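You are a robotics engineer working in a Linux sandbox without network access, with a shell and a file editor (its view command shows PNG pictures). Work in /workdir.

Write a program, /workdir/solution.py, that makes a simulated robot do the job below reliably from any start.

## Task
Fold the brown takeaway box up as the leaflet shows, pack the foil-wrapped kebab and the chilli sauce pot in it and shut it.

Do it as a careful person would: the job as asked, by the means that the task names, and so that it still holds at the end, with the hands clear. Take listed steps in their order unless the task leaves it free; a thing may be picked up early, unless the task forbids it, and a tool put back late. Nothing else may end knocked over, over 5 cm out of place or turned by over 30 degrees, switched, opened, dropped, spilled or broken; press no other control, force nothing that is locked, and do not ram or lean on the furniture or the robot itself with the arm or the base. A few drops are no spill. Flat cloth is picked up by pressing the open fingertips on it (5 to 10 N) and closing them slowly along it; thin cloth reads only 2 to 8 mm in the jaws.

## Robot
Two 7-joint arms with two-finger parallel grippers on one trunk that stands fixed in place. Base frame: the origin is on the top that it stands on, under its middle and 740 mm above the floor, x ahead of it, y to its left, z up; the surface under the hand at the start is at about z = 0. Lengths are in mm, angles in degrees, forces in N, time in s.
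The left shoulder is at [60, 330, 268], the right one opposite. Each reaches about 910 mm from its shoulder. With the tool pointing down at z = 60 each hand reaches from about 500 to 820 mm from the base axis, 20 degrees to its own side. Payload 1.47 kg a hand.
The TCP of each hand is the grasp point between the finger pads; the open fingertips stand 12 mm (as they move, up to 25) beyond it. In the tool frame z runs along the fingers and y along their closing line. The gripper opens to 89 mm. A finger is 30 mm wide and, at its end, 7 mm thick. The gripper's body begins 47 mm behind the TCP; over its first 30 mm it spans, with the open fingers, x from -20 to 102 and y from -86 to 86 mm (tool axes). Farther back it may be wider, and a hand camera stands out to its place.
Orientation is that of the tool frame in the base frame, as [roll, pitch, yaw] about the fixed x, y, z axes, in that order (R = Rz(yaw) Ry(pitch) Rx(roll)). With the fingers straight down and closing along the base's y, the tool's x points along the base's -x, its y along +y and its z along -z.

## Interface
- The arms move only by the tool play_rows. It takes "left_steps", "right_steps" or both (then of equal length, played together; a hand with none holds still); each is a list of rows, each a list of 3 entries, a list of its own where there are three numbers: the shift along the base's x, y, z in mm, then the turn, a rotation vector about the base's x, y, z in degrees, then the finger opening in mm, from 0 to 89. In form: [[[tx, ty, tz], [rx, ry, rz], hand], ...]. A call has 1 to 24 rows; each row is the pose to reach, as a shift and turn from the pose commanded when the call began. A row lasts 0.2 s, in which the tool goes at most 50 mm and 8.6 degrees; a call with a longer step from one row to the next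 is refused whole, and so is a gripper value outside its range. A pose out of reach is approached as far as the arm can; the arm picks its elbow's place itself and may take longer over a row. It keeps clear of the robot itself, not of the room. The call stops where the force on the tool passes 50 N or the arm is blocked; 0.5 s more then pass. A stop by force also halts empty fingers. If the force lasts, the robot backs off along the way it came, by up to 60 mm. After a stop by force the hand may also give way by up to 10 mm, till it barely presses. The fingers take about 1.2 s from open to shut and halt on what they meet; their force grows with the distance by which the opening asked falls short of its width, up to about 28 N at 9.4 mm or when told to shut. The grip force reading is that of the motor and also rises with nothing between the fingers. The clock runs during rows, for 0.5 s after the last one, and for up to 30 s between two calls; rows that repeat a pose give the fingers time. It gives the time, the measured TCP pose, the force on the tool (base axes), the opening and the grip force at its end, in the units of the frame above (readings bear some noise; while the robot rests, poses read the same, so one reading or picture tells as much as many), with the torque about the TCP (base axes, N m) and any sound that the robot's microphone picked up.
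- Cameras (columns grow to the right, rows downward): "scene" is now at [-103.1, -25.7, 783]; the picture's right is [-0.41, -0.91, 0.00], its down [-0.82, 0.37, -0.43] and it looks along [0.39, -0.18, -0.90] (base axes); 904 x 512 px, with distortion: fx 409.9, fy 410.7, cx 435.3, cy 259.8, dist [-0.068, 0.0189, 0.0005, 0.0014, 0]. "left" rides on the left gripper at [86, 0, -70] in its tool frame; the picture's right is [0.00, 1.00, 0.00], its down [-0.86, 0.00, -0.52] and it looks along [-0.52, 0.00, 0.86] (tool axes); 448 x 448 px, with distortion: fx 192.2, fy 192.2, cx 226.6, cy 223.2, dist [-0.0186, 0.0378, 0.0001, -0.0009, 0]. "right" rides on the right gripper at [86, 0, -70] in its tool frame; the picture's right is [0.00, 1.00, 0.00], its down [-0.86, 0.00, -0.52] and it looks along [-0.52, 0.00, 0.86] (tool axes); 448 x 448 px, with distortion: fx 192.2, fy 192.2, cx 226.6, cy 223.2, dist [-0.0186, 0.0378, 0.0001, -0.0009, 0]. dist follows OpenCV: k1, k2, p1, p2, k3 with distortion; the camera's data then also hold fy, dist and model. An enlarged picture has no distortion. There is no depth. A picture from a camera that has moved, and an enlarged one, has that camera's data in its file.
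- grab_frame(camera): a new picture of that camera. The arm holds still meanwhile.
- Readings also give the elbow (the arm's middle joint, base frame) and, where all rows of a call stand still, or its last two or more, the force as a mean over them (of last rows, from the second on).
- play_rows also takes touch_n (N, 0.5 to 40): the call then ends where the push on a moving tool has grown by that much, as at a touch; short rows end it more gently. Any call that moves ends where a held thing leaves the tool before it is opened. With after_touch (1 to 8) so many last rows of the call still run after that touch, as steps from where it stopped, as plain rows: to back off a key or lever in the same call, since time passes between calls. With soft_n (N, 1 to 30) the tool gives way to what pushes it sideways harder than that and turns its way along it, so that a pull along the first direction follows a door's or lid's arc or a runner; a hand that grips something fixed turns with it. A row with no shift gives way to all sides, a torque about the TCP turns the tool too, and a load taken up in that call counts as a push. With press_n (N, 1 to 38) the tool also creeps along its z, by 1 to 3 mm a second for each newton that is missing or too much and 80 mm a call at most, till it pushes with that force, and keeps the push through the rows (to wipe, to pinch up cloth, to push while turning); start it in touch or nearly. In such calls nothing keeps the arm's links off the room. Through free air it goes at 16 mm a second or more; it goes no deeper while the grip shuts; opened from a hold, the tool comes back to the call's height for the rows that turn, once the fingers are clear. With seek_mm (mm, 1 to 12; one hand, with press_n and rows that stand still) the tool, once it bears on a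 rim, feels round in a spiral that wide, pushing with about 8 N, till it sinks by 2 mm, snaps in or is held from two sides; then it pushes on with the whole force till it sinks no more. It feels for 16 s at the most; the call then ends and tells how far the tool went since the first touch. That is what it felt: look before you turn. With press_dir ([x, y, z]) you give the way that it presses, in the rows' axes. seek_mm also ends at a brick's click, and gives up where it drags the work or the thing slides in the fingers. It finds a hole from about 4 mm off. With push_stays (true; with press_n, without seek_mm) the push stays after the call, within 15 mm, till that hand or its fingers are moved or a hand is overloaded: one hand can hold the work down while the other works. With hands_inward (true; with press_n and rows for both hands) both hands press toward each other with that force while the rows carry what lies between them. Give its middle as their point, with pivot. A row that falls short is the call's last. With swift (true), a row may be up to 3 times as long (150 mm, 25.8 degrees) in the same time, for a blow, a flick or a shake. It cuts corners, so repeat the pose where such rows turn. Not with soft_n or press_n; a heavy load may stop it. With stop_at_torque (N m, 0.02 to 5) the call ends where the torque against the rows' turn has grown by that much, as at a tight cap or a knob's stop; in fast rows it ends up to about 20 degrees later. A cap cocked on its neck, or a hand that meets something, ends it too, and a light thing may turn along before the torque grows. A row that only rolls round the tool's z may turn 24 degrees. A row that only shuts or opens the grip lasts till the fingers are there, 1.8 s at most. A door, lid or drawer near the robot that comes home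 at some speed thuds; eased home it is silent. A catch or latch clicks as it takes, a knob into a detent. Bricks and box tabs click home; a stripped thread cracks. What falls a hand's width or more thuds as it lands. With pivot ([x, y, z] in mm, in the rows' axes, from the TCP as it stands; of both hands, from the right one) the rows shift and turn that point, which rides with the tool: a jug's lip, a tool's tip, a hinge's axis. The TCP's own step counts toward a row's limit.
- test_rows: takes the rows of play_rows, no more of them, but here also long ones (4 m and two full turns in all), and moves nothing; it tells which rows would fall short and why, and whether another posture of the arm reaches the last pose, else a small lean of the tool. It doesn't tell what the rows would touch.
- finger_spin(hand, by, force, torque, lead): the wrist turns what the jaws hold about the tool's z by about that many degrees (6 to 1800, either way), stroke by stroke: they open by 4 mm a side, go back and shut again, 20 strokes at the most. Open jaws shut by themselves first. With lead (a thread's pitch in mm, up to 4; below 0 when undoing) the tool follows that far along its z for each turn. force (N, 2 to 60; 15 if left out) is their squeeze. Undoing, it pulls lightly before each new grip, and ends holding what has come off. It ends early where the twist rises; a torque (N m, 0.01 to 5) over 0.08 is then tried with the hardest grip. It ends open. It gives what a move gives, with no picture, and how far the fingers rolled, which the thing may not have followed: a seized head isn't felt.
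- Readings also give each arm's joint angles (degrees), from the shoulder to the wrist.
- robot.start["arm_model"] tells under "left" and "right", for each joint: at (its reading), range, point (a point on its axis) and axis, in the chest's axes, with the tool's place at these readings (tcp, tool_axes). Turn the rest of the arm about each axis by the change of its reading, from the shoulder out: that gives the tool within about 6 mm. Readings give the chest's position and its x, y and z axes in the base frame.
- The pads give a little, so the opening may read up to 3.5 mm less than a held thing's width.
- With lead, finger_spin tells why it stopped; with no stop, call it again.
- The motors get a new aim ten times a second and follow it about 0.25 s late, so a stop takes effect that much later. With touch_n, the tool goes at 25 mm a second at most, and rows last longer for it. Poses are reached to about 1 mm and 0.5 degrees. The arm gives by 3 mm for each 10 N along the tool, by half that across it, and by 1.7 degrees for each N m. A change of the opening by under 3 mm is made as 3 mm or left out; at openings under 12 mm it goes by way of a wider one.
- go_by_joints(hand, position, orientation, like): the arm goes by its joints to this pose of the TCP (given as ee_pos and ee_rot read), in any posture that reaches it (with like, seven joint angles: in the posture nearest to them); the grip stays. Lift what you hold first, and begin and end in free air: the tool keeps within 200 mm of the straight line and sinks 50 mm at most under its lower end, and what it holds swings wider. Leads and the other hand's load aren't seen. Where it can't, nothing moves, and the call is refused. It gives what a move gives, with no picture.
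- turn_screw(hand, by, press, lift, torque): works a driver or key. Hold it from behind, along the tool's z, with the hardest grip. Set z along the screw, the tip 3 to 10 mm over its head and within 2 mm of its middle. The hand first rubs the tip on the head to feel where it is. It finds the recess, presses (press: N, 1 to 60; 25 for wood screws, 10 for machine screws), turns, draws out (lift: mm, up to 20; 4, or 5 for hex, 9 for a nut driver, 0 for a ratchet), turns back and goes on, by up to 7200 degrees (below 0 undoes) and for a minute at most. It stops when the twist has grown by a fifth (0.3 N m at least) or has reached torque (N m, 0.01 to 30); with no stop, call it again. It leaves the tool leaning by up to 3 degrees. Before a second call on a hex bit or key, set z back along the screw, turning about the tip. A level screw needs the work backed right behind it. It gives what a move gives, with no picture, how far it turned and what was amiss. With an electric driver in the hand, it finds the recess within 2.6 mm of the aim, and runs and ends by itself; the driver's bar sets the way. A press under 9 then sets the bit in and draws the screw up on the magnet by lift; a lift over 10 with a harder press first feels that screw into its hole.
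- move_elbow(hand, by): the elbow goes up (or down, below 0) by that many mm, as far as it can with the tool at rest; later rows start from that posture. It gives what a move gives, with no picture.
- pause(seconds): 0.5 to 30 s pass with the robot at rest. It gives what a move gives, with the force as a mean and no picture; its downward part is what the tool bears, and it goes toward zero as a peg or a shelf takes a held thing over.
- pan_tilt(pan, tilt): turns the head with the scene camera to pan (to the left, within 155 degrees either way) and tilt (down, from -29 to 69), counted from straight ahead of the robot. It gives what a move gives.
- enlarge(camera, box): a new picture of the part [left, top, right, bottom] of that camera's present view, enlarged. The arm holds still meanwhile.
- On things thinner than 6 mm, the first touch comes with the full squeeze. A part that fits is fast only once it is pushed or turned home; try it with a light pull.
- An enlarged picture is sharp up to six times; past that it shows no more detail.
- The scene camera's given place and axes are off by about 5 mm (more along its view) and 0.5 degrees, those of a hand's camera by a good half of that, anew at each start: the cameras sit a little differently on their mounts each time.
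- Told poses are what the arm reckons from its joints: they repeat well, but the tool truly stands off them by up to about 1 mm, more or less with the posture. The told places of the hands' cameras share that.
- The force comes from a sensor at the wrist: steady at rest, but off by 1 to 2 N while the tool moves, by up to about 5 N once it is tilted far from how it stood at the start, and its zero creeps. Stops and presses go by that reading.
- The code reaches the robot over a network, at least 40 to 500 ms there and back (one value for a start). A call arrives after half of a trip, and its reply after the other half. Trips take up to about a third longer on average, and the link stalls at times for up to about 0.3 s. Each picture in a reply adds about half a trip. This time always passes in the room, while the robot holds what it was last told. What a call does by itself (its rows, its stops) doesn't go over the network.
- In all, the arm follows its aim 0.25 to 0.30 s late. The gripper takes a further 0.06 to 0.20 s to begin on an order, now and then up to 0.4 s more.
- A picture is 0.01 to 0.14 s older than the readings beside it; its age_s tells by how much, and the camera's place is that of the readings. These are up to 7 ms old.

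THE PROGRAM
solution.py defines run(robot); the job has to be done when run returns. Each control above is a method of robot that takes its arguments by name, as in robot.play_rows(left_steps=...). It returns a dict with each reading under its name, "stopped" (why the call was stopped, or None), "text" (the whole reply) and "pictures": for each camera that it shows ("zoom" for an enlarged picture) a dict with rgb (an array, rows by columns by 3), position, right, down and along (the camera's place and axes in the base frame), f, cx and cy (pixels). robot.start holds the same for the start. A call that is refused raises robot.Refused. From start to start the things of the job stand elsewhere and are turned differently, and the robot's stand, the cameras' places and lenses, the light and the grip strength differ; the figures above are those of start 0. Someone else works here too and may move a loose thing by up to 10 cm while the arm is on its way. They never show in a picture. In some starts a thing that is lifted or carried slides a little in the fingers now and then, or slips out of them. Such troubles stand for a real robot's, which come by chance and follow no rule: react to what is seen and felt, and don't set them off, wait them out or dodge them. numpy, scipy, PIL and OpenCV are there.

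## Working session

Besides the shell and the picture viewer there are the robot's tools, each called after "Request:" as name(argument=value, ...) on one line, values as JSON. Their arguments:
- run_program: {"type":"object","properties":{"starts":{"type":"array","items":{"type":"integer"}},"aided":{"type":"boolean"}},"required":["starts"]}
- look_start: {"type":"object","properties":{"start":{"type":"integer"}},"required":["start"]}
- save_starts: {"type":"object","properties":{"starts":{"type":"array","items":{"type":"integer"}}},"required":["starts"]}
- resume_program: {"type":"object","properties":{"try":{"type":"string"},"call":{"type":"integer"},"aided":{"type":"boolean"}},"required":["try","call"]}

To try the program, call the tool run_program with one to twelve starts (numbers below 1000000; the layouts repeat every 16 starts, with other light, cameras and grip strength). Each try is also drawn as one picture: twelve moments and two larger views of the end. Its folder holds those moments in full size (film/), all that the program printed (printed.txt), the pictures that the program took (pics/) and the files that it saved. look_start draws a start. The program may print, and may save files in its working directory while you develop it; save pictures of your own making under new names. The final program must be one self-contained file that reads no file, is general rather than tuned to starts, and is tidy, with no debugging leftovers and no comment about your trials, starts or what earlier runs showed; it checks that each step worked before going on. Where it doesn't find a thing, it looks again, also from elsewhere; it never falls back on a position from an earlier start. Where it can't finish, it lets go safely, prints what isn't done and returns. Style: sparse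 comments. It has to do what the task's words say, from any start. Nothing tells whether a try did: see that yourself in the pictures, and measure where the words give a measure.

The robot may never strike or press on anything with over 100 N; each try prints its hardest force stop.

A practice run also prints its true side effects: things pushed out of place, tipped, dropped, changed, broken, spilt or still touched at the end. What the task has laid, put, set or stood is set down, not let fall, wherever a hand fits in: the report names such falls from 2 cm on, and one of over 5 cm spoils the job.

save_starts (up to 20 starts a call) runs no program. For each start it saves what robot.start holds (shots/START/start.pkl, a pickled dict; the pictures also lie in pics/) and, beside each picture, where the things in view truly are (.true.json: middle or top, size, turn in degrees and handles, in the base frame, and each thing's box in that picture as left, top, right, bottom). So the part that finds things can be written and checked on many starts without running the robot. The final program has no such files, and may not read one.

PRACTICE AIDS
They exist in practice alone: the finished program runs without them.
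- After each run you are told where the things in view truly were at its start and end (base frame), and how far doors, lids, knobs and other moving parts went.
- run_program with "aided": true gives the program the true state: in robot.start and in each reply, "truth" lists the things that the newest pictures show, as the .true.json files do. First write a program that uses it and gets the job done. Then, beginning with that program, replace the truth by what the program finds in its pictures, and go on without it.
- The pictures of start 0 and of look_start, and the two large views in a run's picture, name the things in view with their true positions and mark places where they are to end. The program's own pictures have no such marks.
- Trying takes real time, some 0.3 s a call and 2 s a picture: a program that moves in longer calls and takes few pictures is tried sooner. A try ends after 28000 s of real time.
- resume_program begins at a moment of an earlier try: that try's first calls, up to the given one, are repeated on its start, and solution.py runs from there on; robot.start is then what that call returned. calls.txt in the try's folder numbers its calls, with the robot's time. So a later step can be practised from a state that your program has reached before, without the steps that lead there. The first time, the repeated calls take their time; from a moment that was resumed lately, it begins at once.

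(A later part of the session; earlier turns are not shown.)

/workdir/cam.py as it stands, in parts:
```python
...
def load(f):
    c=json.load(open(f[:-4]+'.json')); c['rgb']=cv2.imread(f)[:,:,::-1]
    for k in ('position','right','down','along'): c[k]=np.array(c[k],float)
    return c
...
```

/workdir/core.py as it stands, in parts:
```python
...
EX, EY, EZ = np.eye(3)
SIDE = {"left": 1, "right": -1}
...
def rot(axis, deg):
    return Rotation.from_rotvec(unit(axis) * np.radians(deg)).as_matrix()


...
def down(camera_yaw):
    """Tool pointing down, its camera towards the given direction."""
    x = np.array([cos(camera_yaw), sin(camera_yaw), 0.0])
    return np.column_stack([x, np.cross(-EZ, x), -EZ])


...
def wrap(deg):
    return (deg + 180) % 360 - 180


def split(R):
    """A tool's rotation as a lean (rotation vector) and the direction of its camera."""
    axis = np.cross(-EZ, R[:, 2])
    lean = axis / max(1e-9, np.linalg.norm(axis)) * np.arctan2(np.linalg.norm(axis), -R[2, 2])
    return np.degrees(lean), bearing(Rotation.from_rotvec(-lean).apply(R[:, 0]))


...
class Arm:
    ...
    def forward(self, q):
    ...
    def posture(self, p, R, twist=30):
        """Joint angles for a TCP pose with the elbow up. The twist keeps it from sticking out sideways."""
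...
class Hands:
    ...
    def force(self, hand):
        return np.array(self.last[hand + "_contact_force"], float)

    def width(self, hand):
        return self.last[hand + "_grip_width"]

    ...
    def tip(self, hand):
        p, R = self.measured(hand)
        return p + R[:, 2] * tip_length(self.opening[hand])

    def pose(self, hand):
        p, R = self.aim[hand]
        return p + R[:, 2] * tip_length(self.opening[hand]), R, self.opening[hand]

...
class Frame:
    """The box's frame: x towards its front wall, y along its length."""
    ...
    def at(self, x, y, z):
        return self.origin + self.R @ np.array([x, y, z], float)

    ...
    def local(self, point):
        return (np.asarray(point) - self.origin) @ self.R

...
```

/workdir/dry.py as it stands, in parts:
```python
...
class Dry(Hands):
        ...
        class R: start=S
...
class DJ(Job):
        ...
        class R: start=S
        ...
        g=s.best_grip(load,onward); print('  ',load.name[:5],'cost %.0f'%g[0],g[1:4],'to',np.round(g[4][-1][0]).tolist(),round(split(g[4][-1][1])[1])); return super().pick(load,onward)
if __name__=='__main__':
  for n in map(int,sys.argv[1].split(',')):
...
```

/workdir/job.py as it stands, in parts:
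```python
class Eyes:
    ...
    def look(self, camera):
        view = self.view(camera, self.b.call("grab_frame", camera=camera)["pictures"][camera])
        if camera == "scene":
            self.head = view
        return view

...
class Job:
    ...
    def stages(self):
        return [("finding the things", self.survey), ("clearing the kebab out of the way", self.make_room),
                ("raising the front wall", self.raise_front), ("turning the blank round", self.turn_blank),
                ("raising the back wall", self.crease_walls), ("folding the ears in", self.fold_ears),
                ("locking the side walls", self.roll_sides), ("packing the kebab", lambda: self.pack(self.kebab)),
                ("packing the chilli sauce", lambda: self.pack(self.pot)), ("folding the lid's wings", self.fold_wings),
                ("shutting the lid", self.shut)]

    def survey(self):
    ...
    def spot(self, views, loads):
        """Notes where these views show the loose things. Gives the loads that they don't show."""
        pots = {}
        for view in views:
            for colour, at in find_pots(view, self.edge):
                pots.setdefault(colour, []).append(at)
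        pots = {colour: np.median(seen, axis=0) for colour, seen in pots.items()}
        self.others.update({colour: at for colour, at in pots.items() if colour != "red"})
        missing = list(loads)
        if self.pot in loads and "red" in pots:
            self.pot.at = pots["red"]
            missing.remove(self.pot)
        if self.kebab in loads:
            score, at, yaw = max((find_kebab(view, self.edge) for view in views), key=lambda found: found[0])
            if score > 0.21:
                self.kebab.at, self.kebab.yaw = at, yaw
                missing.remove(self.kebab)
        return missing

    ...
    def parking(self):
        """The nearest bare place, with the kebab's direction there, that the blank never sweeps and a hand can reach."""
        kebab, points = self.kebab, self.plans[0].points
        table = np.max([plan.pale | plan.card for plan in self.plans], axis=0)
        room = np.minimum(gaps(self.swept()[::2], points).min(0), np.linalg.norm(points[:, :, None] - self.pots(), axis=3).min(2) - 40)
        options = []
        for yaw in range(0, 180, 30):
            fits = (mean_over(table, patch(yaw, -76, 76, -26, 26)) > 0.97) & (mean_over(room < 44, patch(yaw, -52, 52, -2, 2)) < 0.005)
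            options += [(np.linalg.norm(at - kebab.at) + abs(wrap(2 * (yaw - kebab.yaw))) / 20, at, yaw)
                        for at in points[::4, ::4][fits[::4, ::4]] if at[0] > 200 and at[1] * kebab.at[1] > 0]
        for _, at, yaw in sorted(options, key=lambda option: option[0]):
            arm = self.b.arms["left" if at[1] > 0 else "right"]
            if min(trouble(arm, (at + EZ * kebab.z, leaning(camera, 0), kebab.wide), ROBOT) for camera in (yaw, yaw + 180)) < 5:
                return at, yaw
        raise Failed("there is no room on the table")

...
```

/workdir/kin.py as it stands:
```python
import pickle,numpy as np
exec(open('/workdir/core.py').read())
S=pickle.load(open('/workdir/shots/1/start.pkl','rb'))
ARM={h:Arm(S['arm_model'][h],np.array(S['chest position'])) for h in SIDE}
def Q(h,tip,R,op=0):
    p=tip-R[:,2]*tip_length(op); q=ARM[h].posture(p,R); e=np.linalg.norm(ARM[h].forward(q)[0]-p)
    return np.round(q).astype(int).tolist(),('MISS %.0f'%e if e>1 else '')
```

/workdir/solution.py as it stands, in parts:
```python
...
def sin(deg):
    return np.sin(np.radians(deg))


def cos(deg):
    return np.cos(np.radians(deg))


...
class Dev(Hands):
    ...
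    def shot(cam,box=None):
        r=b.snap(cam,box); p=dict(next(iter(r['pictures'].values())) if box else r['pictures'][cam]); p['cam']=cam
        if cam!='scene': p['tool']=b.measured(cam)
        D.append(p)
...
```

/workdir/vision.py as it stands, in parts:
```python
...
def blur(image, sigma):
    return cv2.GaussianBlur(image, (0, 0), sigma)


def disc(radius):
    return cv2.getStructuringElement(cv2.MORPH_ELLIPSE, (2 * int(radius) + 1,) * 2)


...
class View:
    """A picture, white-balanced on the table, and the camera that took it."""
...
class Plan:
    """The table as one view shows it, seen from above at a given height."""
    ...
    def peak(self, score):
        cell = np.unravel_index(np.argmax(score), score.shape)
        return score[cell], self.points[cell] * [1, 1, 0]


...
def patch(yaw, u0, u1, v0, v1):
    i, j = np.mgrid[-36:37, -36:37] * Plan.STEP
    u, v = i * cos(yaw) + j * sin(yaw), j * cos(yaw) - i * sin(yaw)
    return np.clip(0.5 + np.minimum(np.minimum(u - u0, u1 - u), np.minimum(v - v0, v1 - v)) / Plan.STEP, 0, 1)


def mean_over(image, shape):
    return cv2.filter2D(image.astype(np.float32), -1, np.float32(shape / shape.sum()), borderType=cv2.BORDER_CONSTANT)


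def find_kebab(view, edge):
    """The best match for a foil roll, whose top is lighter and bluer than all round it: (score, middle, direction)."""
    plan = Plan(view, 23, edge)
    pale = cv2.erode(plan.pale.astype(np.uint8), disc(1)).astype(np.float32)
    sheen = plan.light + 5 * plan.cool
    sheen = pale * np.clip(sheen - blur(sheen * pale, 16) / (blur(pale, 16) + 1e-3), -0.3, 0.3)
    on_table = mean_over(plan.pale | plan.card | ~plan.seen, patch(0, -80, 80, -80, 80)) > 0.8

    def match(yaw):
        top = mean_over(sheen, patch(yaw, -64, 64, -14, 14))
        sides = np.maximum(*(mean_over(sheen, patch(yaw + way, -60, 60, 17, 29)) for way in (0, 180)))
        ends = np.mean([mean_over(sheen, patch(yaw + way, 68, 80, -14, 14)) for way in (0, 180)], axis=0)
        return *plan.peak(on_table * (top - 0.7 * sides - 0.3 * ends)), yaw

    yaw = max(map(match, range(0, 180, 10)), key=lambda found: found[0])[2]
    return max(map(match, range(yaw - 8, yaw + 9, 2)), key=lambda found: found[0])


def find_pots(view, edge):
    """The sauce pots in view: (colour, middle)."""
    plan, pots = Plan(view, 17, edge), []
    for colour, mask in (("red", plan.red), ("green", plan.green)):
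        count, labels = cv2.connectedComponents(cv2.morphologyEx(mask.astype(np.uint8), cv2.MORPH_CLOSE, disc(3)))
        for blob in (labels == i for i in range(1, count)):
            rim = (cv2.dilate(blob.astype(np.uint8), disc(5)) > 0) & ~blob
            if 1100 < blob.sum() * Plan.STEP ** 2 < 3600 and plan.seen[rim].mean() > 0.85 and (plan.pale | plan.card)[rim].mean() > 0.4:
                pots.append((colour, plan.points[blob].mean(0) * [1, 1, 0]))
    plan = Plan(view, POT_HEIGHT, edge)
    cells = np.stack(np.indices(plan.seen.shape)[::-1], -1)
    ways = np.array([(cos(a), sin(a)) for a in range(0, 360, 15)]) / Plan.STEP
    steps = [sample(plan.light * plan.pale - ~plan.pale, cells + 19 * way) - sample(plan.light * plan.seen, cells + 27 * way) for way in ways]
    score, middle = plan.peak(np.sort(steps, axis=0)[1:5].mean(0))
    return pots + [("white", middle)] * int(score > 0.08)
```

```bash
cd /workdir && sed -i 's/self.swept()\[::2\]/self.swept()/' job.py && (python3 dry.py 7,10,11 > /tmp/d1 2>&1 & python3 dry.py 14,15,8 > /tmp/d2 2>&1 ; wait); cat /tmp/d[1-2] | grep -v -e clicks -e height -e "crease_front l | robot" -e "fold_ears . | " -e "8 bring l | elbow" -e "8 pack . | elbow" -e "drop_front" -e roll_side | sed 's/np.float64//; s/\(\.[0-9]\)[0-9]*/\1/g'
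cat > dev.py <<'EOF'

import pickle, traceback, base64, zlib
PIV={'front wall':(63.5,0),'back wall':(-63.5,0),'left outer wall':(0,-101),'right outer wall':(0,101)}
_Hands=Hands
class Hands(_Hands):
    def __init__(s,robot):
        super().__init__(robot); s.truth={}; s.note(robot.start); s.n=FIRST; s.elbow=0; s.log=[]
    def note(s,r):
        if r.get('truth'):
            s.truth.update({t['name'].replace('brown takeaway box ','').replace('brown takeaway box','box'):t for t in r['truth']})
    def call(s,name,**k):
        s.n+=1; r=super().call(name,**k); s.note(r)
        x=[l for l in r['text'].split('\n') if name not in('grab_frame','enlarge') and l and not l.startswith(('left_','right_','left joints','right joints','chest','head pan','time_s')) and 'as was asked' not in l]
        if x: print('   [%d]'%s.n,' | '.join(x).replace('; the commanded pose is now the measured one','')[:220])
        s.elbow=max(s.elbow,s.arms['left'].forward(np.array(s.last['left_joint angles']))[2][2][1]-330)
        if s.truth:
            import sys; fr=sys._getframe(1); names=[]
            while fr and len(names)<8: names.append(fr.f_code.co_name); fr=fr.f_back
            names=[n for n in names if n not in('play','move','call','shift')]
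            f=s.true_box()
            s.log.append('%d %s t%.0f box %.1f %.1f %.1f | %s | %s'%(s.n,'<'.join(names[:2]),s.last['time_s'],*f.origin[:2],f.heading,s.ang(),' | '.join('%s %s f%s w%.1f q%s'%(h[0],np.round(f.local(s.tip(h))).astype(int).tolist(),np.round(s.force(h)@f.R,1).tolist(),s.width(h),np.round(s.last[h+'_joint angles']).astype(int).tolist()) for h in SIDE))+' | '+' '.join('%s%s y%s t%s'%(n[0],t['centre'],t['yaw'],t['tilt']) for n,t in s.truth.items() if n.startswith(('foil','chilli'))))
        return r
    def true_box(s):
        t=s.truth['box']; a=t['yaw']-90; c=np.array(t['centre'][:2],float)
        L=[(0,0)]; W=[c]
        for n,p in PIV.items():
            if n in s.truth: L.append(p); W.append(s.truth[n]['pivot'][:2])
        L=np.array(L,float); W=np.array(W,float)
        if len(L)>=3:
            l=L-L.mean(0); w=W-W.mean(0); a2=np.degrees(np.arctan2((l[:,0]*w[:,1]-l[:,1]*w[:,0]).sum(),(l*w).sum()))
            a+=np.clip((a2-a+180)%360-180,-.5,.5)
        c=(W-L@rot(EZ,a)[:2,:2].T).mean(0)
        return Frame(*c,a)
    def ang(s):
        return ' '.join('%s=%.0f'%(n.replace('left ','L').replace('right ','R').replace(' wall','').replace(' ',''),t['now']) for n,t in sorted(s.truth.items()) if 'now' in t and abs(t['now'])>3)
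SHOTS=[]
_Eyes=Eyes
class Eyes(_Eyes):
    def view(s,camera,shot):
        v=super().view(camera,shot); b=s.b; j=s.job
        if b.truth and DUMP:
            f=b.true_box(); sh=dict(shot); sh['rgb']=cv2.imencode('.png',shot['rgb'])[1]
            SHOTS.append(dict(n=b.n,stage=j.stage,camera=camera,shot=sh,mount=v.mount,links=v.links,cast=s.casts[camera],folds=dict(j.folds),guess=(*j.box.origin[:2],j.box.heading),box=(*f.origin[:2],f.heading),truth=dict(b.truth),hands={h:b.pose(h) for h in SIDE},holder=j.holder))
        return v
def err(f,g): return '%.1f %.1f %.1f'%(*g.local(f.origin)[:2],wrap(f.heading-g.heading))
class Dev(Job):
    def __init__(s,robot):
        super().__init__(robot); s.eyes.job=s; s.stage=0
    def locate(s,*a,**k):
        before=s.box; r=super().locate(*a,**k)
        if s.b.truth:
            g=s.b.true_box(); print(' #%d loc'%s.b.n,''.join(x[0] for x in a),err(before,g),'>',err(s.box,g))
            if CHEAT and (np.linalg.norm(s.box.origin-g.origin)>2.5 or abs(wrap(s.box.heading-g.heading))>1): s.box=Frame(*g.origin[:2],before.heading+wrap(g.heading-before.heading))
        return r
    def spot(s,views,loads):
        r=super().spot(views,loads)
        for l in loads:
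            t=s.b.truth.get('foil-wrapped kebab' if l is s.kebab else l.name)
            if t: print(' #%d'%s.b.n,l.name[:6],'missing' if l in r else '%s %s'%(np.round(l.at[:2]-t['centre'][:2],1),round(wrap(2*(l.yaw-t['yaw']))/2) if l is s.kebab else ''))
        return r
    def state(s):
        d={k:v for k,v in s.__dict__.items() if k not in('b','eyes','plans','kebab','pot','box','turn','sites','home','packed')}
        F=lambda f:(*map(float,f.origin[:2]),float(f.heading))
        if hasattr(s,'turn'): d['_frames']=([F(f) for f in s.turn],{h:F(f) for h,f in s.sites.items()},F(s.home))
        d['_box']=F(s.box); d['_loads']=[dict(l.__dict__) for l in (s.kebab,s.pot)]; d['_eyes']=(s.eyes.mounts,s.eyes.casts); d['_b']=(s.b.opening,s.b.aim,s.b.n,s.b.truth)
        d['_packed']=[l is s.kebab for l in s.packed]
        return pickle.dumps(d)
    def restore(s,data):
        d=pickle.loads(data); s.box=Frame(*d.pop('_box'))
        if '_frames' in d:
            a,b,c=d.pop('_frames'); s.turn=[Frame(*x) for x in a]; s.sites={h:Frame(*x) for h,x in b.items()}; s.home=Frame(*c)
        for l,x in zip((s.kebab,s.pot),d.pop('_loads')): l.at,l.yaw=x['at'],x['yaw']
        s.eyes.mounts,s.eyes.casts=d.pop('_eyes'); s.b.opening,s.b.aim,s.b.n,truth=d.pop('_b'); s.b.truth={**truth,**s.b.truth} if s.b.truth else {}
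        s.packed=[s.kebab if k else s.pot for k in d.pop('_packed')]
        s.__dict__.update(d); s.eyes.look('scene')
def run(robot):
    j=Dev(robot); b=j.b; states={}
    if STATE: j.restore(zlib.decompress(base64.b64decode(STATE)))
    try:
        for i,(name,fn) in enumerate(j.stages()):
            if not BEGIN<=i<END: continue
            j.stage=i; states[i]=(b.n,j.state()); b.elbow=0; fn()
            print('== %d #%d t%.0f elbow %.0f'%(i,b.n,b.last['time_s'],b.elbow),b.ang() if b.truth and VERB else '')
        states[END]=(b.n,j.state())
    except Exception:
        print(''.join(traceback.format_exc().splitlines(True)[-12:])); print('\n'.join(b.log[-2:]))
    pickle.dump(states,open('states.pkl','wb')); open('log.txt','w').write('\n'.join(b.log))
    if SHOTS: pickle.dump(SHOTS,open('shots.pkl','wb'))
EOF
cat > mk.py <<'EOF'
#!/usr/bin/env python3
# mk.py [run=044_start1 begin=5] [end=7] [cheat=1] [dump=1] [verb=1] | final
import sys,pickle,base64,zlib,py_compile
a=dict(x.split('=') for x in sys.argv[1:] if '=' in x); R=lambda n:open('/workdir/'+n).read()
src=R('core.py')+R('vision.py')+R('steps.py')+R('job.py')
if 'final' in sys.argv: src+=R('main.py')
else:
    state='';first=0
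    if 'run' in a:
        first,st=pickle.load(open('/workdir/runs/%s/states.pkl'%a['run'],'rb'))[int(a['begin'])]; state=base64.b64encode(zlib.compress(st)).decode(); print('resume at call',first)
    src+='\nBEGIN=%s;END=%s;CHEAT=%s;DUMP=%s;VERB=%s;FIRST=%d;STATE=%r\n'%(a.get('begin',0),a.get('end',99),a.get('cheat',0),a.get('dump',1),a.get('verb',0),first,state)+R('dev.py')
open('/workdir/solution.py','w').write(src); py_compile.compile('/workdir/solution.py',doraise=True)
EOF
chmod +x mk.py; ./mk.py cheat=1 verb=1
```

```text
LAYOUT 7
   kebab cost 12 ('left', -18, 20) to [310.0, -320.0, 12.0] 150
   left turn [295.  10.] gap 58 {'left': [345.0, -30.0], 'right': [345.0, 30.0]} [300.   3.]
   kebab cost 7 ('right', (330.0), 10) to [283.0, 3.0, 14.0] 90
   chill cost 16 ('left', 150, 15) to [333.0, 3.0, 17.0] 180
      8 bring l | J4 178, elbow 71, robot -4
LAYOUT 10
   kebab cost 4 ('right', 45, 20) to [310.0, -320.0, 12.0] -30
   left turn [295.  10.] gap 74 {'left': [345.0, -30.0], 'right': [345.0, 30.0]} [300.   3.]
   kebab cost 7 ('right', (-30.0), 10) to [283.0, 3.0, 14.0] 90
   chill cost 15 ('left', 135, 15) to [333.0, 3.0, 17.0] 180
      8 bring l | J4 176, robot 1
LAYOUT 11
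   kebab cost 9 ('left', 54, 0) to [310.0, -320.0, 12.0] 150
   left turn [295.  10.] gap 143 {'left': [345.0, -30.0], 'right': [345.0, 30.0]} [300.   3.]
   kebab cost 7 ('right', (330.0), 10) to [283.0, 3.0, 14.0] 90
   chill cost 14 ('left', 45, 15) to [333.0, 3.0, 17.0] 180
LAYOUT 14
   kebab cost 11 ('left', -64, -10) to [310.0, -320.0, 12.0] -30
   left turn [295.  10.] gap 131 {'left': [345.0, -30.0], 'right': [345.0, 30.0]} [300.   3.]
   kebab cost 7 ('right', (-30.0), 10) to [283.0, 3.0, 14.0] 90
   chill cost 17 ('left', 105, 15) to [333.0, 3.0, 17.0] 180
LAYOUT 15
   kebab cost 4 ('right', 56, 10) to [300.0, -390.0, 12.0] -90
   left turn [295.  10.] gap 30 {'left': [295.0, -60.0], 'right': [295.0, 60.0]} [285.   3.]
   kebab cost 10 ('right', (-90.0), 20) to [268.0, 3.0, 14.0] 90
   chill cost 18 ('left', 60, 15) to [318.0, 3.0, 17.0] 180
      10 drop_tuck r | elbow 75
LAYOUT 8
   kebab cost 2 ('right', 317, 10) to [280.0, -460.0, 12.0] 0
   right turn [295. -80.] gap 18 {'left': [345.0, -75.0], 'right': [345.0, -75.0]} [300. -27.]
   kebab cost 8 ('right', (0.0), 10) to [283.0, -27.0, 14.0] 90
   chill cost 14 ('right', 45, 20) to [333.0, -27.0, 17.0] 180
      4 hold_flap l | J6 12
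      4 crease_front r | elbow 114, robot 1
      5 carry l | J7 170
```

Request:
run_program(starts=[1], aided=true)

```text
start 1: the program ran to its end; ended at 89 s after 70 calls; force stops 0; side effects: none; picture: runs/044_start1/film.png
truly, at the start (base frame, mm): brown takeaway box middle [207.0, 136.0, 1.0], turned 91.0 degrees; foil-wrapped kebab middle [280.0, -190.0, 15.0], turned 116.0 degrees; brown takeaway box inside top [203.0, 136.0, 2.0], turned 91.0 degrees; chilli sauce pot middle [213.0, 473.0, 14.0], turned -95.0 degrees; pickle pot middle [85.0, 490.0, 14.0], turned 90.0 degrees; brown takeaway box left front ear middle [302.0, 12.0, 1.0], turned to -0.0 degrees (shut 90.0, open 0.0); brown takeaway box front wall middle [300.0, 139.0, 1.0], turned to 0.0 degrees (shut 90.0, open 0.0); brown takeaway box left outer wall middle [210.0, 6.0, 1.0], turned to 0.0 degrees (shut 90.0, open 0.0); brown takeaway box left wall top middle [211.0, -27.0, 1.0], turned to 0.0 degrees (shut 90.0, open 0.0); garlic sauce pot middle [285.0, 490.0, 14.0], turned 90.0 degrees; brown takeaway box left inner wall middle [212.0, -59.0, 1.0], turned to 0.0 degrees (shut 90.0, open 0.0); brown takeaway box right front ear middle [295.0, 266.0, 1.0], turned to -0.0 degrees (shut 90.0, open 0.0); brown takeaway box right outer wall middle [203.0, 267.0, 1.0], turned to 0.0 degrees (shut 90.0, open 0.0); brown takeaway box left back ear middle [118.0, 7.0, 1.0], turned to 0.0 degrees (shut 90.0, open 0.0); brown takeaway box back wall middle [113.0, 134.0, 1.0], turned to -0.0 degrees (shut 90.0, open 0.0); brown takeaway box right wall top middle [203.0, 300.0, 1.0], turned to 0.0 degrees (shut 90.0, open 0.0)
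truly, at the end (base frame, mm): brown takeaway box middle [207.0, 136.0, 1.0], turned 91.0 degrees; foil-wrapped kebab middle [280.0, -190.0, 15.0], turned 116.0 degrees; brown takeaway box inside top [203.0, 136.0, 2.0], turned 91.0 degrees; chilli sauce pot middle [213.0, 473.0, 14.0], turned -95.0 degrees; brown takeaway box right front ear middle [295.0, 266.0, 1.0], turned to -0.0 degrees (shut 90.0, open 0.0); garlic sauce pot middle [285.0, 490.0, 14.0], turned 90.0 degrees; brown takeaway box right inner wall middle [202.0, 332.0, 1.0], turned to 0.0 degrees (shut 90.0, open 0.0); brown takeaway box right wall top middle [203.0, 300.0, 1.0], turned to 0.0 degrees (shut 90.0, open 0.0); brown takeaway box right outer wall middle [203.0, 267.0, 1.0], turned to 0.0 degrees (shut 90.0, open 0.0); brown takeaway box front wall middle [300.0, 139.0, 1.0], turned to 0.0 degrees (shut 90.0, open 0.0); brown takeaway box right back ear middle [112.0, 261.0, 1.0], turned to 0.0 degrees (shut 90.0, open 0.0); pickle pot middle [85.0, 490.0, 14.0], turned 90.0 degrees
truly, parts that move: brown takeaway box left front ear turns from 90 (shut) to 0 (open) degrees: -0 at the start, -0 to -0 on the way, -0 at the end; brown takeaway box front wall turns from 90 (shut) to 0 (open) degrees: 0 at the start, 0 to 0 on the way, 0 at the end; brown takeaway box left outer wall turns from 90 (shut) to 0 (open) degrees: 0 at the start, 0 to 0 on the way, 0 at the end; brown takeaway box left wall top turns from 90 (shut) to 0 (open) degrees: 0 at the start, 0 to 0 on the way, 0 at the end; brown takeaway box left inner wall turns from 90 (shut) to 0 (open) degrees: 0 at the start, 0 to 0 on the way, 0 at the end; brown takeaway box right front ear turns from 90 (shut) to 0 (open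) degrees: -0 at the start, -0 to -0 on the way, -0 at the end; brown takeaway box right outer wall turns from 90 (shut) to 0 (open) degrees: 0 at the start, 0 to 0 on the way, 0 at the end; brown takeaway box left back ear turns from 90 (shut) to 0 (open) degrees: 0 at the start, 0 to 0 on the way, 0 at the end
 #13 kebab [-2.5  0. ] 0
 #13 chilli [-1.4 -2.4] 
== 0 #13 t16 elbow 0 
 #18 kebab missing
 #22 kebab [-5.  -2.5] 4
 #26 kebab missing
 #30 kebab [-5.  -2.5] 4
 #34 kebab missing
 #38 kebab [-2.5 -5. ] 2
 #42 kebab missing
 #46 kebab [-5.  -2.5] 4
 #50 kebab missing
 #54 kebab [-2.5 -5. ] 2
 #58 kebab missing
 #62 kebab [-2.5 -2.5] 2
 #66 kebab missing
 #70 kebab [-2.5 -5. ] 2
  File "solution.py", line 1405, in run
    j.stage=i; states[i]=(b.n,j.state()); b.elbow=0; fn()
                                                     ~~^^
  File "solution.py", line 1164, in make_room
    hand, kept = self.bring(kebab, onward)
                 ~~~~~~~~~~^^^^^^^^^^^^^^^
  File "solution.py", line 1135, in bring
    hand, way = self.pick(load, onward)
                ~~~~~~~~~^^^^^^^^^^^^^^
  File "solution.py", line 1108, in pick
    raise Failed(f"the {load.name} could not be picked up")
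<run_path>.Failed: the kebab could not be picked up

69 look<pick t89 box 206.6 136.4 1.4 |  | l [159, 206, 301] f[0.2, 0.1, 0.0] w88.9 q[-2, -35, -1, 134, 0, 81, -2] | r [142, -485, 300] f[-0.2, -0.2, 0.3] w70.0 q[-3, -35, 0, 134, 0, 82, -3] | f[280.0, -190.0, 15.0] y116.0 t0 c[213.0, 473.0, 14.0] y-95.0 t0
70 look<pick t89 box 206.6 136.4 1.4 |  | l [159, 206, 301] f[0.2, 0.1, 0.0] w88.9 q[-2, -35, -1, 134, 0, 81, -2] | r [142, -485, 300] f[-0.2, -0.2, 0.3] w70.0 q[-3, -35, 0, 134, 0, 82, -3] | f[280.0, -190.0, 15.0] y116.0 t0 c[213.0, 473.0, 14.0] y-95.0 t0
```

```bash
cd /workdir && wc -l solution.py && cat > ld.py <<'EOF'
import pickle,sys,glob
exec(open('/workdir/kin.py').read())
for n in ('vision','steps','job'): exec(open(f'/workdir/{n}.py').read())
def shots(run): return pickle.load(open(f'/workdir/runs/{run}/shots.pkl','rb'))
def V(d):
    sh=dict(d['shot']); sh['rgb']=cv2.imdecode(sh['rgb'],1)
    return View(d['camera'],sh,d['mount'].copy(),d['links'],d['cast'])
def save(name,ims,cols=3,h=448):
    ims=[np.clip(i,0,255).astype(np.uint8) for i in ims]; ims=[np.dstack([i]*3) if i.ndim==2 else i for i in ims]
    ims=[cv2.resize(i,(int(i.shape[1]*h/i.shape[0]),h),interpolation=cv2.INTER_AREA) for i in ims]
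    rows=[np.hstack(ims[i:i+cols]) for i in range(0,len(ims),cols)]; w=max(r.shape[1] for r in rows)
    cv2.imwrite('/workdir/tmp/'+name+'.png',np.vstack([np.pad(r,((0,0),(0,w-r.shape[1]),(0,0))) for r in rows])[...,::-1])
EOF
cat > /tmp/r.py <<'EOF'
exec(open('/workdir/ld.py').read())
D=shots('044_start1'); d=[d for d in D if d['n']==18][0]; v=V(d); print(d['camera'],find_kebab(v,384),d['hands'][d['camera']][0])
p=Plan(v,23,384)
c=lambda a:a[60:170,160:280]
save('a',[v.shot['rgb'],c(p.pale)*255,c(p.light*200+200),c(p.cool*800+128)],4,360)
EOF
python3 /tmp/r.py
```

```text
1411 solution.py
right (np.float32(0.20467335), array([ 275., -175.,    0.]), 120) [ 277.5 -190.   100. ]
```

View /workdir/tmp/a.png

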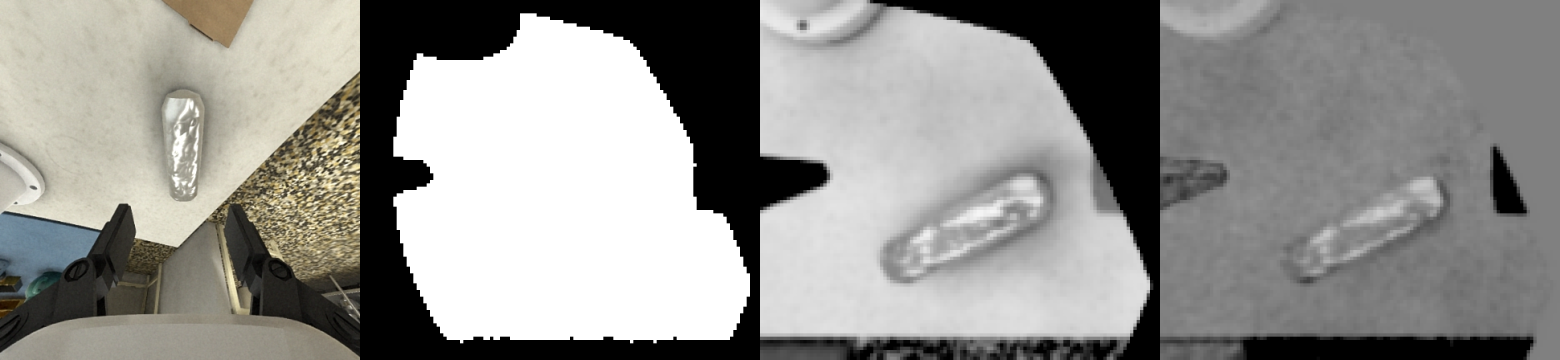

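```bash
cd /workdir && cat > /tmp/k.py <<'EOF'
exec(open('/workdir/ld.py').read())
def fk(view, edge, z=21,w=(1,1,1),clip=0.12):
    plan = Plan(view, z, edge)
    pale = cv2.erode(plan.pale.astype(np.uint8), disc(1)).astype(np.float32)
    sheen = plan.light + 5 * plan.cool
    slope = np.gradient(sheen)
    sheen = pale * np.clip(sheen - blur(sheen * pale, 16) / (blur(pale, 16) + 1e-3), -0.3, 0.3)
    on_table = mean_over(plan.pale | plan.card | ~plan.seen, patch(0, -80, 80, -80, 80)) > 0.8
    pale2=cv2.erode(pale,disc(1))
    def match(yaw):
        top = mean_over(sheen, patch(yaw, -64, 64, -14, 14))
        sides = np.maximum(*(mean_over(sheen, patch(yaw + way, -60, 60, 17, 29)) for way in (0, 180)))
        ends = np.mean([mean_over(sheen, patch(yaw + way, 68, 80, -14, 14)) for way in (0, 180)], axis=0)
        along, across = (pale2*np.minimum(np.abs(slope[0] * cos(a) + slope[1] * sin(a)), clip) for a in (yaw, yaw + 90))
        rim = np.minimum(*(mean_over(across, patch(yaw + way, -55, 55, 12, 21)) - mean_over(across, patch(yaw + way, -55, 55, 26, 38)) for way in (0, 180)))
        caps = np.mean([mean_over(along, patch(yaw + way, 62, 72, -12, 12)) - mean_over(along, patch(yaw + way, 75, 87, -12, 12)) for way in (0, 180)],axis=0)
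        return *plan.peak(on_table * (w[0]*(top - 0.7 * sides - 0.3 * ends)+w[1]*rim+w[2]*caps)), yaw
    yaw = max(map(match, range(0, 180, 10)), key=lambda found: found[0])[2]
    return max(map(match, range(yaw - 8, yaw + 9, 2)), key=lambda found: found[0])
C=pickle.load(open('/workdir/tmp/cal.pkl','rb'))
def links(k):
    return sum((ARM[h].links(ARM[h].posture(np.array([340,SIDE[h]*340,302.]) if k<4 else np.array([310,SIDE[h]*250,282.]),down(0 if k<4 else SIDE[h]*90),0)) for h in SIDE),[])
def show(v,k,**a):
    sc,p,y=fk(v,384,**a); dd=Frame(*k['centre'][:2],k['yaw']).local(p)[:2]
    return '%.2f'%sc+('(%d,%d,%d)'%(*dd,(y-k['yaw']+90)%180-90) if np.hypot(*dd)<50 else '')
if __name__=='__main__':
  D=shots('044_start1')
  for w in ((1,2,2),):
    print([show(V(d),d['truth']['foil-wrapped kebab'],w=w) for d in D if d['n'] in (18,26,34,42)])
    for s in range(0,12):
        d=pickle.load(open(f'/workdir/runs/043_start{s}/survey.pkl','rb')); M=C[s][0]
        print(s,' '.join(show(View(p['cam'],p,M[p['cam']],links(k)),d['truth']['foil-wrapped kebab'],w=w) for k,p in enumerate(d['D']) if k!=3))
EOF
time python3 /tmp/k.py
```

```text
['0.42(1,-3,4)', '0.32(1,2,0)', '0.33(-1,3,2)', '0.32(2,4,-2)']
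0 0.23 0.20 0.65(3,0,-2) 0.25 0.18
1 0.42(5,0,4) 0.13 0.44(0,5,2) 0.16 0.40(4,3,-2)
2 0.45(2,0,5) 0.14 0.60(4,2,-1) 0.16 0.55(6,2,-1)
3 0.38(0,3,1) 0.21 0.39(-1,-4,-3) 0.23(-14,0,-1) 0.40(-3,-1,-1)
4 0.32(3,0,-3) 0.18 0.17(1,0,-1) 0.22(0,0,3) 0.28(1,0,-1)
5 0.42(-2,0,1) 0.15 0.43(-4,-5,1) 0.28(2,0,-3) 0.49(-1,-3,1)
6 0.32(0,0,-5) 0.16 0.39(-3,4,-1) 0.13 0.52(-3,0,-3)
7 0.37(3,1,2) 0.13 0.50(-2,-3,0) 0.11 0.49(-2,-3,0)
8 0.37(0,-3,3) 0.18 0.50(0,3,3) 0.24 0.18
9 0.22 0.14 0.52(-3,-1,-2) 0.20 0.14
10 0.54(0,-3,-3) 0.15 0.44(2,-5,-3) 0.16 0.41(-1,-1,-3)
11 0.47(2,0,-4) 0.15 0.56(0,3,-2) 0.18 0.50(-2,2,-2)
real	1m28.399s
user	1m28.488s
sys	0m0.148s
```

```bash
cd /workdir && python3 - <<'EOF'
s=open('vision.py').read()
old=s[s.index("def find_kebab(view, edge):"):s.index("def find_pots")]
new='''def find_kebab(view, edge):
    """The best match for a foil roll, by its outline and its lighter, bluer top: (score, middle, direction)."""
    plan = Plan(view, 21, edge)
    pale = cv2.erode(plan.pale.astype(np.uint8), disc(1)).astype(np.float32)
    sheen = plan.light + 5 * plan.cool
    slope = np.array(np.gradient(sheen)) * cv2.erode(pale, disc(1))
    sheen = pale * np.clip(sheen - blur(sheen * pale, 16) / (blur(pale, 16) + 1e-3), -0.3, 0.3)
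    on_table = mean_over(plan.pale | plan.card | ~plan.seen, patch(0, -80, 80, -80, 80)) > 0.8

    def match(yaw):
        def both(image, *box):
            return np.array([mean_over(image, patch(yaw + way, *box)) for way in (0, 180)])

        along, across = (np.minimum(np.abs(slope[0] * cos(a) + slope[1] * sin(a)), 0.12) for a in (yaw, yaw + 90))
        top = mean_over(sheen, patch(yaw, -64, 64, -14, 14))
        top -= 0.7 * both(sheen, -60, 60, 17, 29).max(0) + 0.3 * both(sheen, 68, 80, -14, 14).mean(0)
        sides = (both(across, -55, 55, 12, 21) - both(across, -55, 55, 26, 38)).min(0)
        ends = (both(along, 62, 72, -12, 12) - both(along, 75, 87, -12, 12)).mean(0)
        return *plan.peak(on_table * (top + 2 * sides + 2 * ends)), yaw

    yaw = max(map(match, range(0, 180, 10)), key=lambda found: found[0])[2]
    return max(map(match, range(yaw - 8, yaw + 9, 2)), key=lambda found: found[0])


'''
s=s.replace(old,new); open('vision.py','w').write(s)
s=open('job.py').read().replace("score > 0.21","score > 0.27"); open('job.py','w').write(s)
s=open('dev.py').read().replace('''if l is s.kebab else ''))
''','''if l is s.kebab else ''))
            if t and CHEAT and (l in r or np.linalg.norm(l.at[:2]-t['centre'][:2])>6):
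                l.at=np.r_[t['centre'][:2],0]; l.yaw=t['yaw']; r=[x for x in r if x is not l]
''');open('dev.py','w').write(s)
EOF
./mk.py cheat=1 verb=1
```

```text
(no output)
```

Request:
run_program(starts=[1], aided=true)

```text
start 1: the program ran to its end; ended at 448 s after 189 calls; force stops 1, the hardest at 61 N; side effects: tk box front is still touched; tk box right front ear is still touched; picture: runs/045_start1/film.png
truly, at the start (base frame, mm): brown takeaway box middle [207.0, 136.0, 1.0], turned 91.0 degrees; foil-wrapped kebab middle [280.0, -190.0, 15.0], turned 116.0 degrees; brown takeaway box inside top [203.0, 136.0, 2.0], turned 91.0 degrees; chilli sauce pot middle [213.0, 473.0, 14.0], turned -95.0 degrees; pickle pot middle [85.0, 490.0, 14.0], turned 90.0 degrees; brown takeaway box left front ear middle [302.0, 12.0, 1.0], turned to -0.0 degrees (shut 90.0, open 0.0); brown takeaway box front wall middle [300.0, 139.0, 1.0], turned to 0.0 degrees (shut 90.0, open 0.0); brown takeaway box left outer wall middle [210.0, 6.0, 1.0], turned to 0.0 degrees (shut 90.0, open 0.0); brown takeaway box left wall top middle [211.0, -27.0, 1.0], turned to 0.0 degrees (shut 90.0, open 0.0); garlic sauce pot middle [285.0, 490.0, 14.0], turned 90.0 degrees; brown takeaway box left inner wall middle [212.0, -59.0, 1.0], turned to 0.0 degrees (shut 90.0, open 0.0); brown takeaway box right front ear middle [295.0, 266.0, 1.0], turned to -0.0 degrees (shut 90.0, open 0.0); brown takeaway box right outer wall middle [203.0, 267.0, 1.0], turned to 0.0 degrees (shut 90.0, open 0.0); brown takeaway box left back ear middle [118.0, 7.0, 1.0], turned to 0.0 degrees (shut 90.0, open 0.0); brown takeaway box back wall middle [113.0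, 134.0, 1.0], turned to -0.0 degrees (shut 90.0, open 0.0); brown takeaway box right wall top middle [203.0, 300.0, 1.0], turned to 0.0 degrees (shut 90.0, open 0.0)
truly, at the end (base frame, mm): brown takeaway box middle [346.0, 34.0, 1.0], turned -74.0 degrees; foil-wrapped kebab middle [310.0, -320.0, 15.0], turned 150.0 degrees; brown takeaway box inside top [350.0, 35.0, 2.0], turned -74.0 degrees; chilli sauce pot middle [213.0, 473.0, 14.0], turned -95.0 degrees; brown takeaway box left front ear middle [286.0, 119.0, 29.0], turned to 89.5 degrees (shut 90.0, open 0.0); brown takeaway box right front ear middle [332.0, -57.0, 29.0], turned to 121.8 degrees (shut 90.0, open 0.0); brown takeaway box front wall middle [286.0, 17.0, 31.0], turned to 90.8 degrees (shut 90.0, open 0.0); brown takeaway box left inner wall middle [312.0, 154.0, 65.0], turned to 57.4 degrees (shut 90.0, open 0.0); brown takeaway box left outer wall middle [312.0, 153.0, 21.0], turned to 41.2 degrees (shut 90.0, open 0.0); brown takeaway box left wall top middle [306.0, 175.0, 43.0], turned to 39.8 degrees (shut 90.0, open 0.0); brown takeaway box right back ear middle [409.0, -50.0, 32.0], turned to 90.7 degrees (shut 90.0, open 0.0); brown takeaway box right outer wall middle [382.0, -92.0, 1.0], turned to 0.1 degrees (shut 90.0, open 0.0); brown takeaway box left back ear middle [355.0, 139.0, 32.0], turned to 90.7 degrees (shut 90.0, open 0.0); brown takeaway box right wall top middle [391.0, -123.0, 1.0], turned to -0.1 degrees (shut 90.0, open 0.0); brown takeaway box right lid wing middle [448.0, -57.0, 125.0], turned to 0.1 degrees (shut 90.0, open 0.0); brown takeaway box right inner wall middle [400.0, -154.0, 1.0], turned to 0.1 degrees (shut 90.0, open 0.0)
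truly, parts that move: brown takeaway box left front ear turns from 90 (shut) to 0 (open) degrees: -0 at the start, -24.8 to 152.2 on the way, 89.5 at the end; brown takeaway box front wall turns from 90 (shut) to 0 (open) degrees: 0 at the start, 0 to 150.9 on the way, 90.8 at the end; brown takeaway box left outer wall turns from 90 (shut) to 0 (open) degrees: 0 at the start, 0 to 90.4 on the way, 41.2 at the end; brown takeaway box left wall top turns from 90 (shut) to 0 (open) degrees: 0 at the start, 0 to 75.4 on the way, 39.8 at the end; brown takeaway box left inner wall turns from 90 (shut) to 0 (open) degrees: 0 at the start, 0 to 107.6 on the way, 57.4 at the end; brown takeaway box right front ear turns from 90 (shut) to 0 (open) degrees: -0 at the start, -24.8 to 151.4 on the way, 121.8 at the end; brown takeaway box right outer wall turns from 90 (shut) to 0 (open) degrees: 0 at the start, -1.2 to 0.2 on the way, 0.1 at the end; brown takeaway box left back ear turns from 90 (shut) to 0 (open) degrees: 0 at the start, -26.4 to 152.1 on the way, 90.7 at the end
0.0 > 1.2 -2.6 -0.0
   [63] stopped in row 2 (right hand): the held thing left the tool
== 2 #66 t115 elbow 4 front=70
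 #68 loc r 2.2 -0.9 0.0 > 1.0 -3.0 -0.2
 #74 loc r -0.2 0.0 0.0 > -0.5 2.7 -0.1
== 3 #74 t136 elbow 1 front=68
 #99 loc l -1.6 0.4 -0.5 > 0.0 2.6 -0.1
   [105] stopped in row 2 (right hand): the held thing left the tool
== 4 #108 t234 elbow 40 back=90 front=90 Lbackear=-12 Lfrontear=-11 Rbackear=-12 Rfrontear=-11
 #111 loc r 1.1 0.1 0.0 > 0.6 3.2 -0.0
 #127 loc r 0.4 -0.1 -0.2 > 0.5 3.2 -0.2
 #138 loc l -0.1 0.4 -0.0 > -0.6 2.6 -0.1
 #154 loc l -0.1 0.2 0.0 > -0.7 2.6 -0.1
== 5 #154 t376 elbow 39 back=82 front=90 Lbackear=91 Lfrontear=90 Rbackear=91 Rfrontear=90
clicks 0
 #171 loc l 0.0 0.0 0.0 > -0.8 3.4 -0.2
 #182 loc r -12.5 -9.2 0.5 > -12.3 -5.9 0.1
   [189] stops so far: 1, the hardest at 61 N | stopped in row 11 (right hand): the force on the tool passed its limit at 61 N (the readings are from after the stop)
  File "solution.py", line 1259, in roll_sides
    if not roll_side(b, self.box, hand):
           ~~~~~~~~~^^^^^^^^^^^^^^^^^^^
  File "solution.py", line 770, in roll_side
    b.move(hand, *map(over, (0, 10, 20, 35, 50, 65, 80, *range(90, 161, 10))), step=8)
    ~~~~~~^^^^^^^^^^^^^^^^^^^^^^^^^^^^^^^^^^^^^^^^^^^^^^^^^^^^^^^^^^^^^^^^^^^^^^^^^^^^
  File "solution.py", line 212, in move
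    return self.play({hand: path}, **options)
           ~~~~~~~~~^^^^^^^^^^^^^^^^^^^^^^^^^
  File "solution.py", line 207, in play
    raise Failed("the arm stopped: " + (stopped or reply["text"].split("out of reach")[1][:160]))
<run_path>.Failed: the arm stopped: stopped in row 11 (right hand): the force on the tool passed its limit at 61 N (the readings are from after the stop); the commanded pose is now the measured one

188 roll_side<roll_sides t445 box 344.6 29.8 -165.4 | back=86 front=90 Lbackear=91 Lfrontear=90 Linner=58 Louter=41 Lwalltop=40 Rbackear=91 Rfrontear=90 | l [64, -70, 36] f[-0.3, -0.0, 0.3] w2.0 q[3, -13, 51, 158, 19, 32, 142] | r [51, 100, 80] f[-0.0, 0.2, -0.4] w49.9 q[18, -17, 20, 161, 58, 29, -26] | f[310.0, -320.0, 15.0] y150.0 t0 c[213.0, 473.0, 14.0] y-95.0 t0
189 roll_side<roll_sides t448 box 345.8 32.8 -164.5 | back=86 front=91 Lbackear=91 Lfrontear=90 Linner=57 Louter=41 Lwalltop=40 Rbackear=91 Rfrontear=122 | l [63, -71, 36] f[-0.9, -7.2, 4.7] w2.0 q[3, -13, 50, 158, 19, 32, 142] | r [49, 84, 60] f[3.3, 8.1, 9.2] w28.4 q[17, -10, 30, 158, 36, 20, -1] | f[310.0, -320.0, 15.0] y150.0 t0 c[213.0, 473.0, 14.0] y-95.0 t0
```

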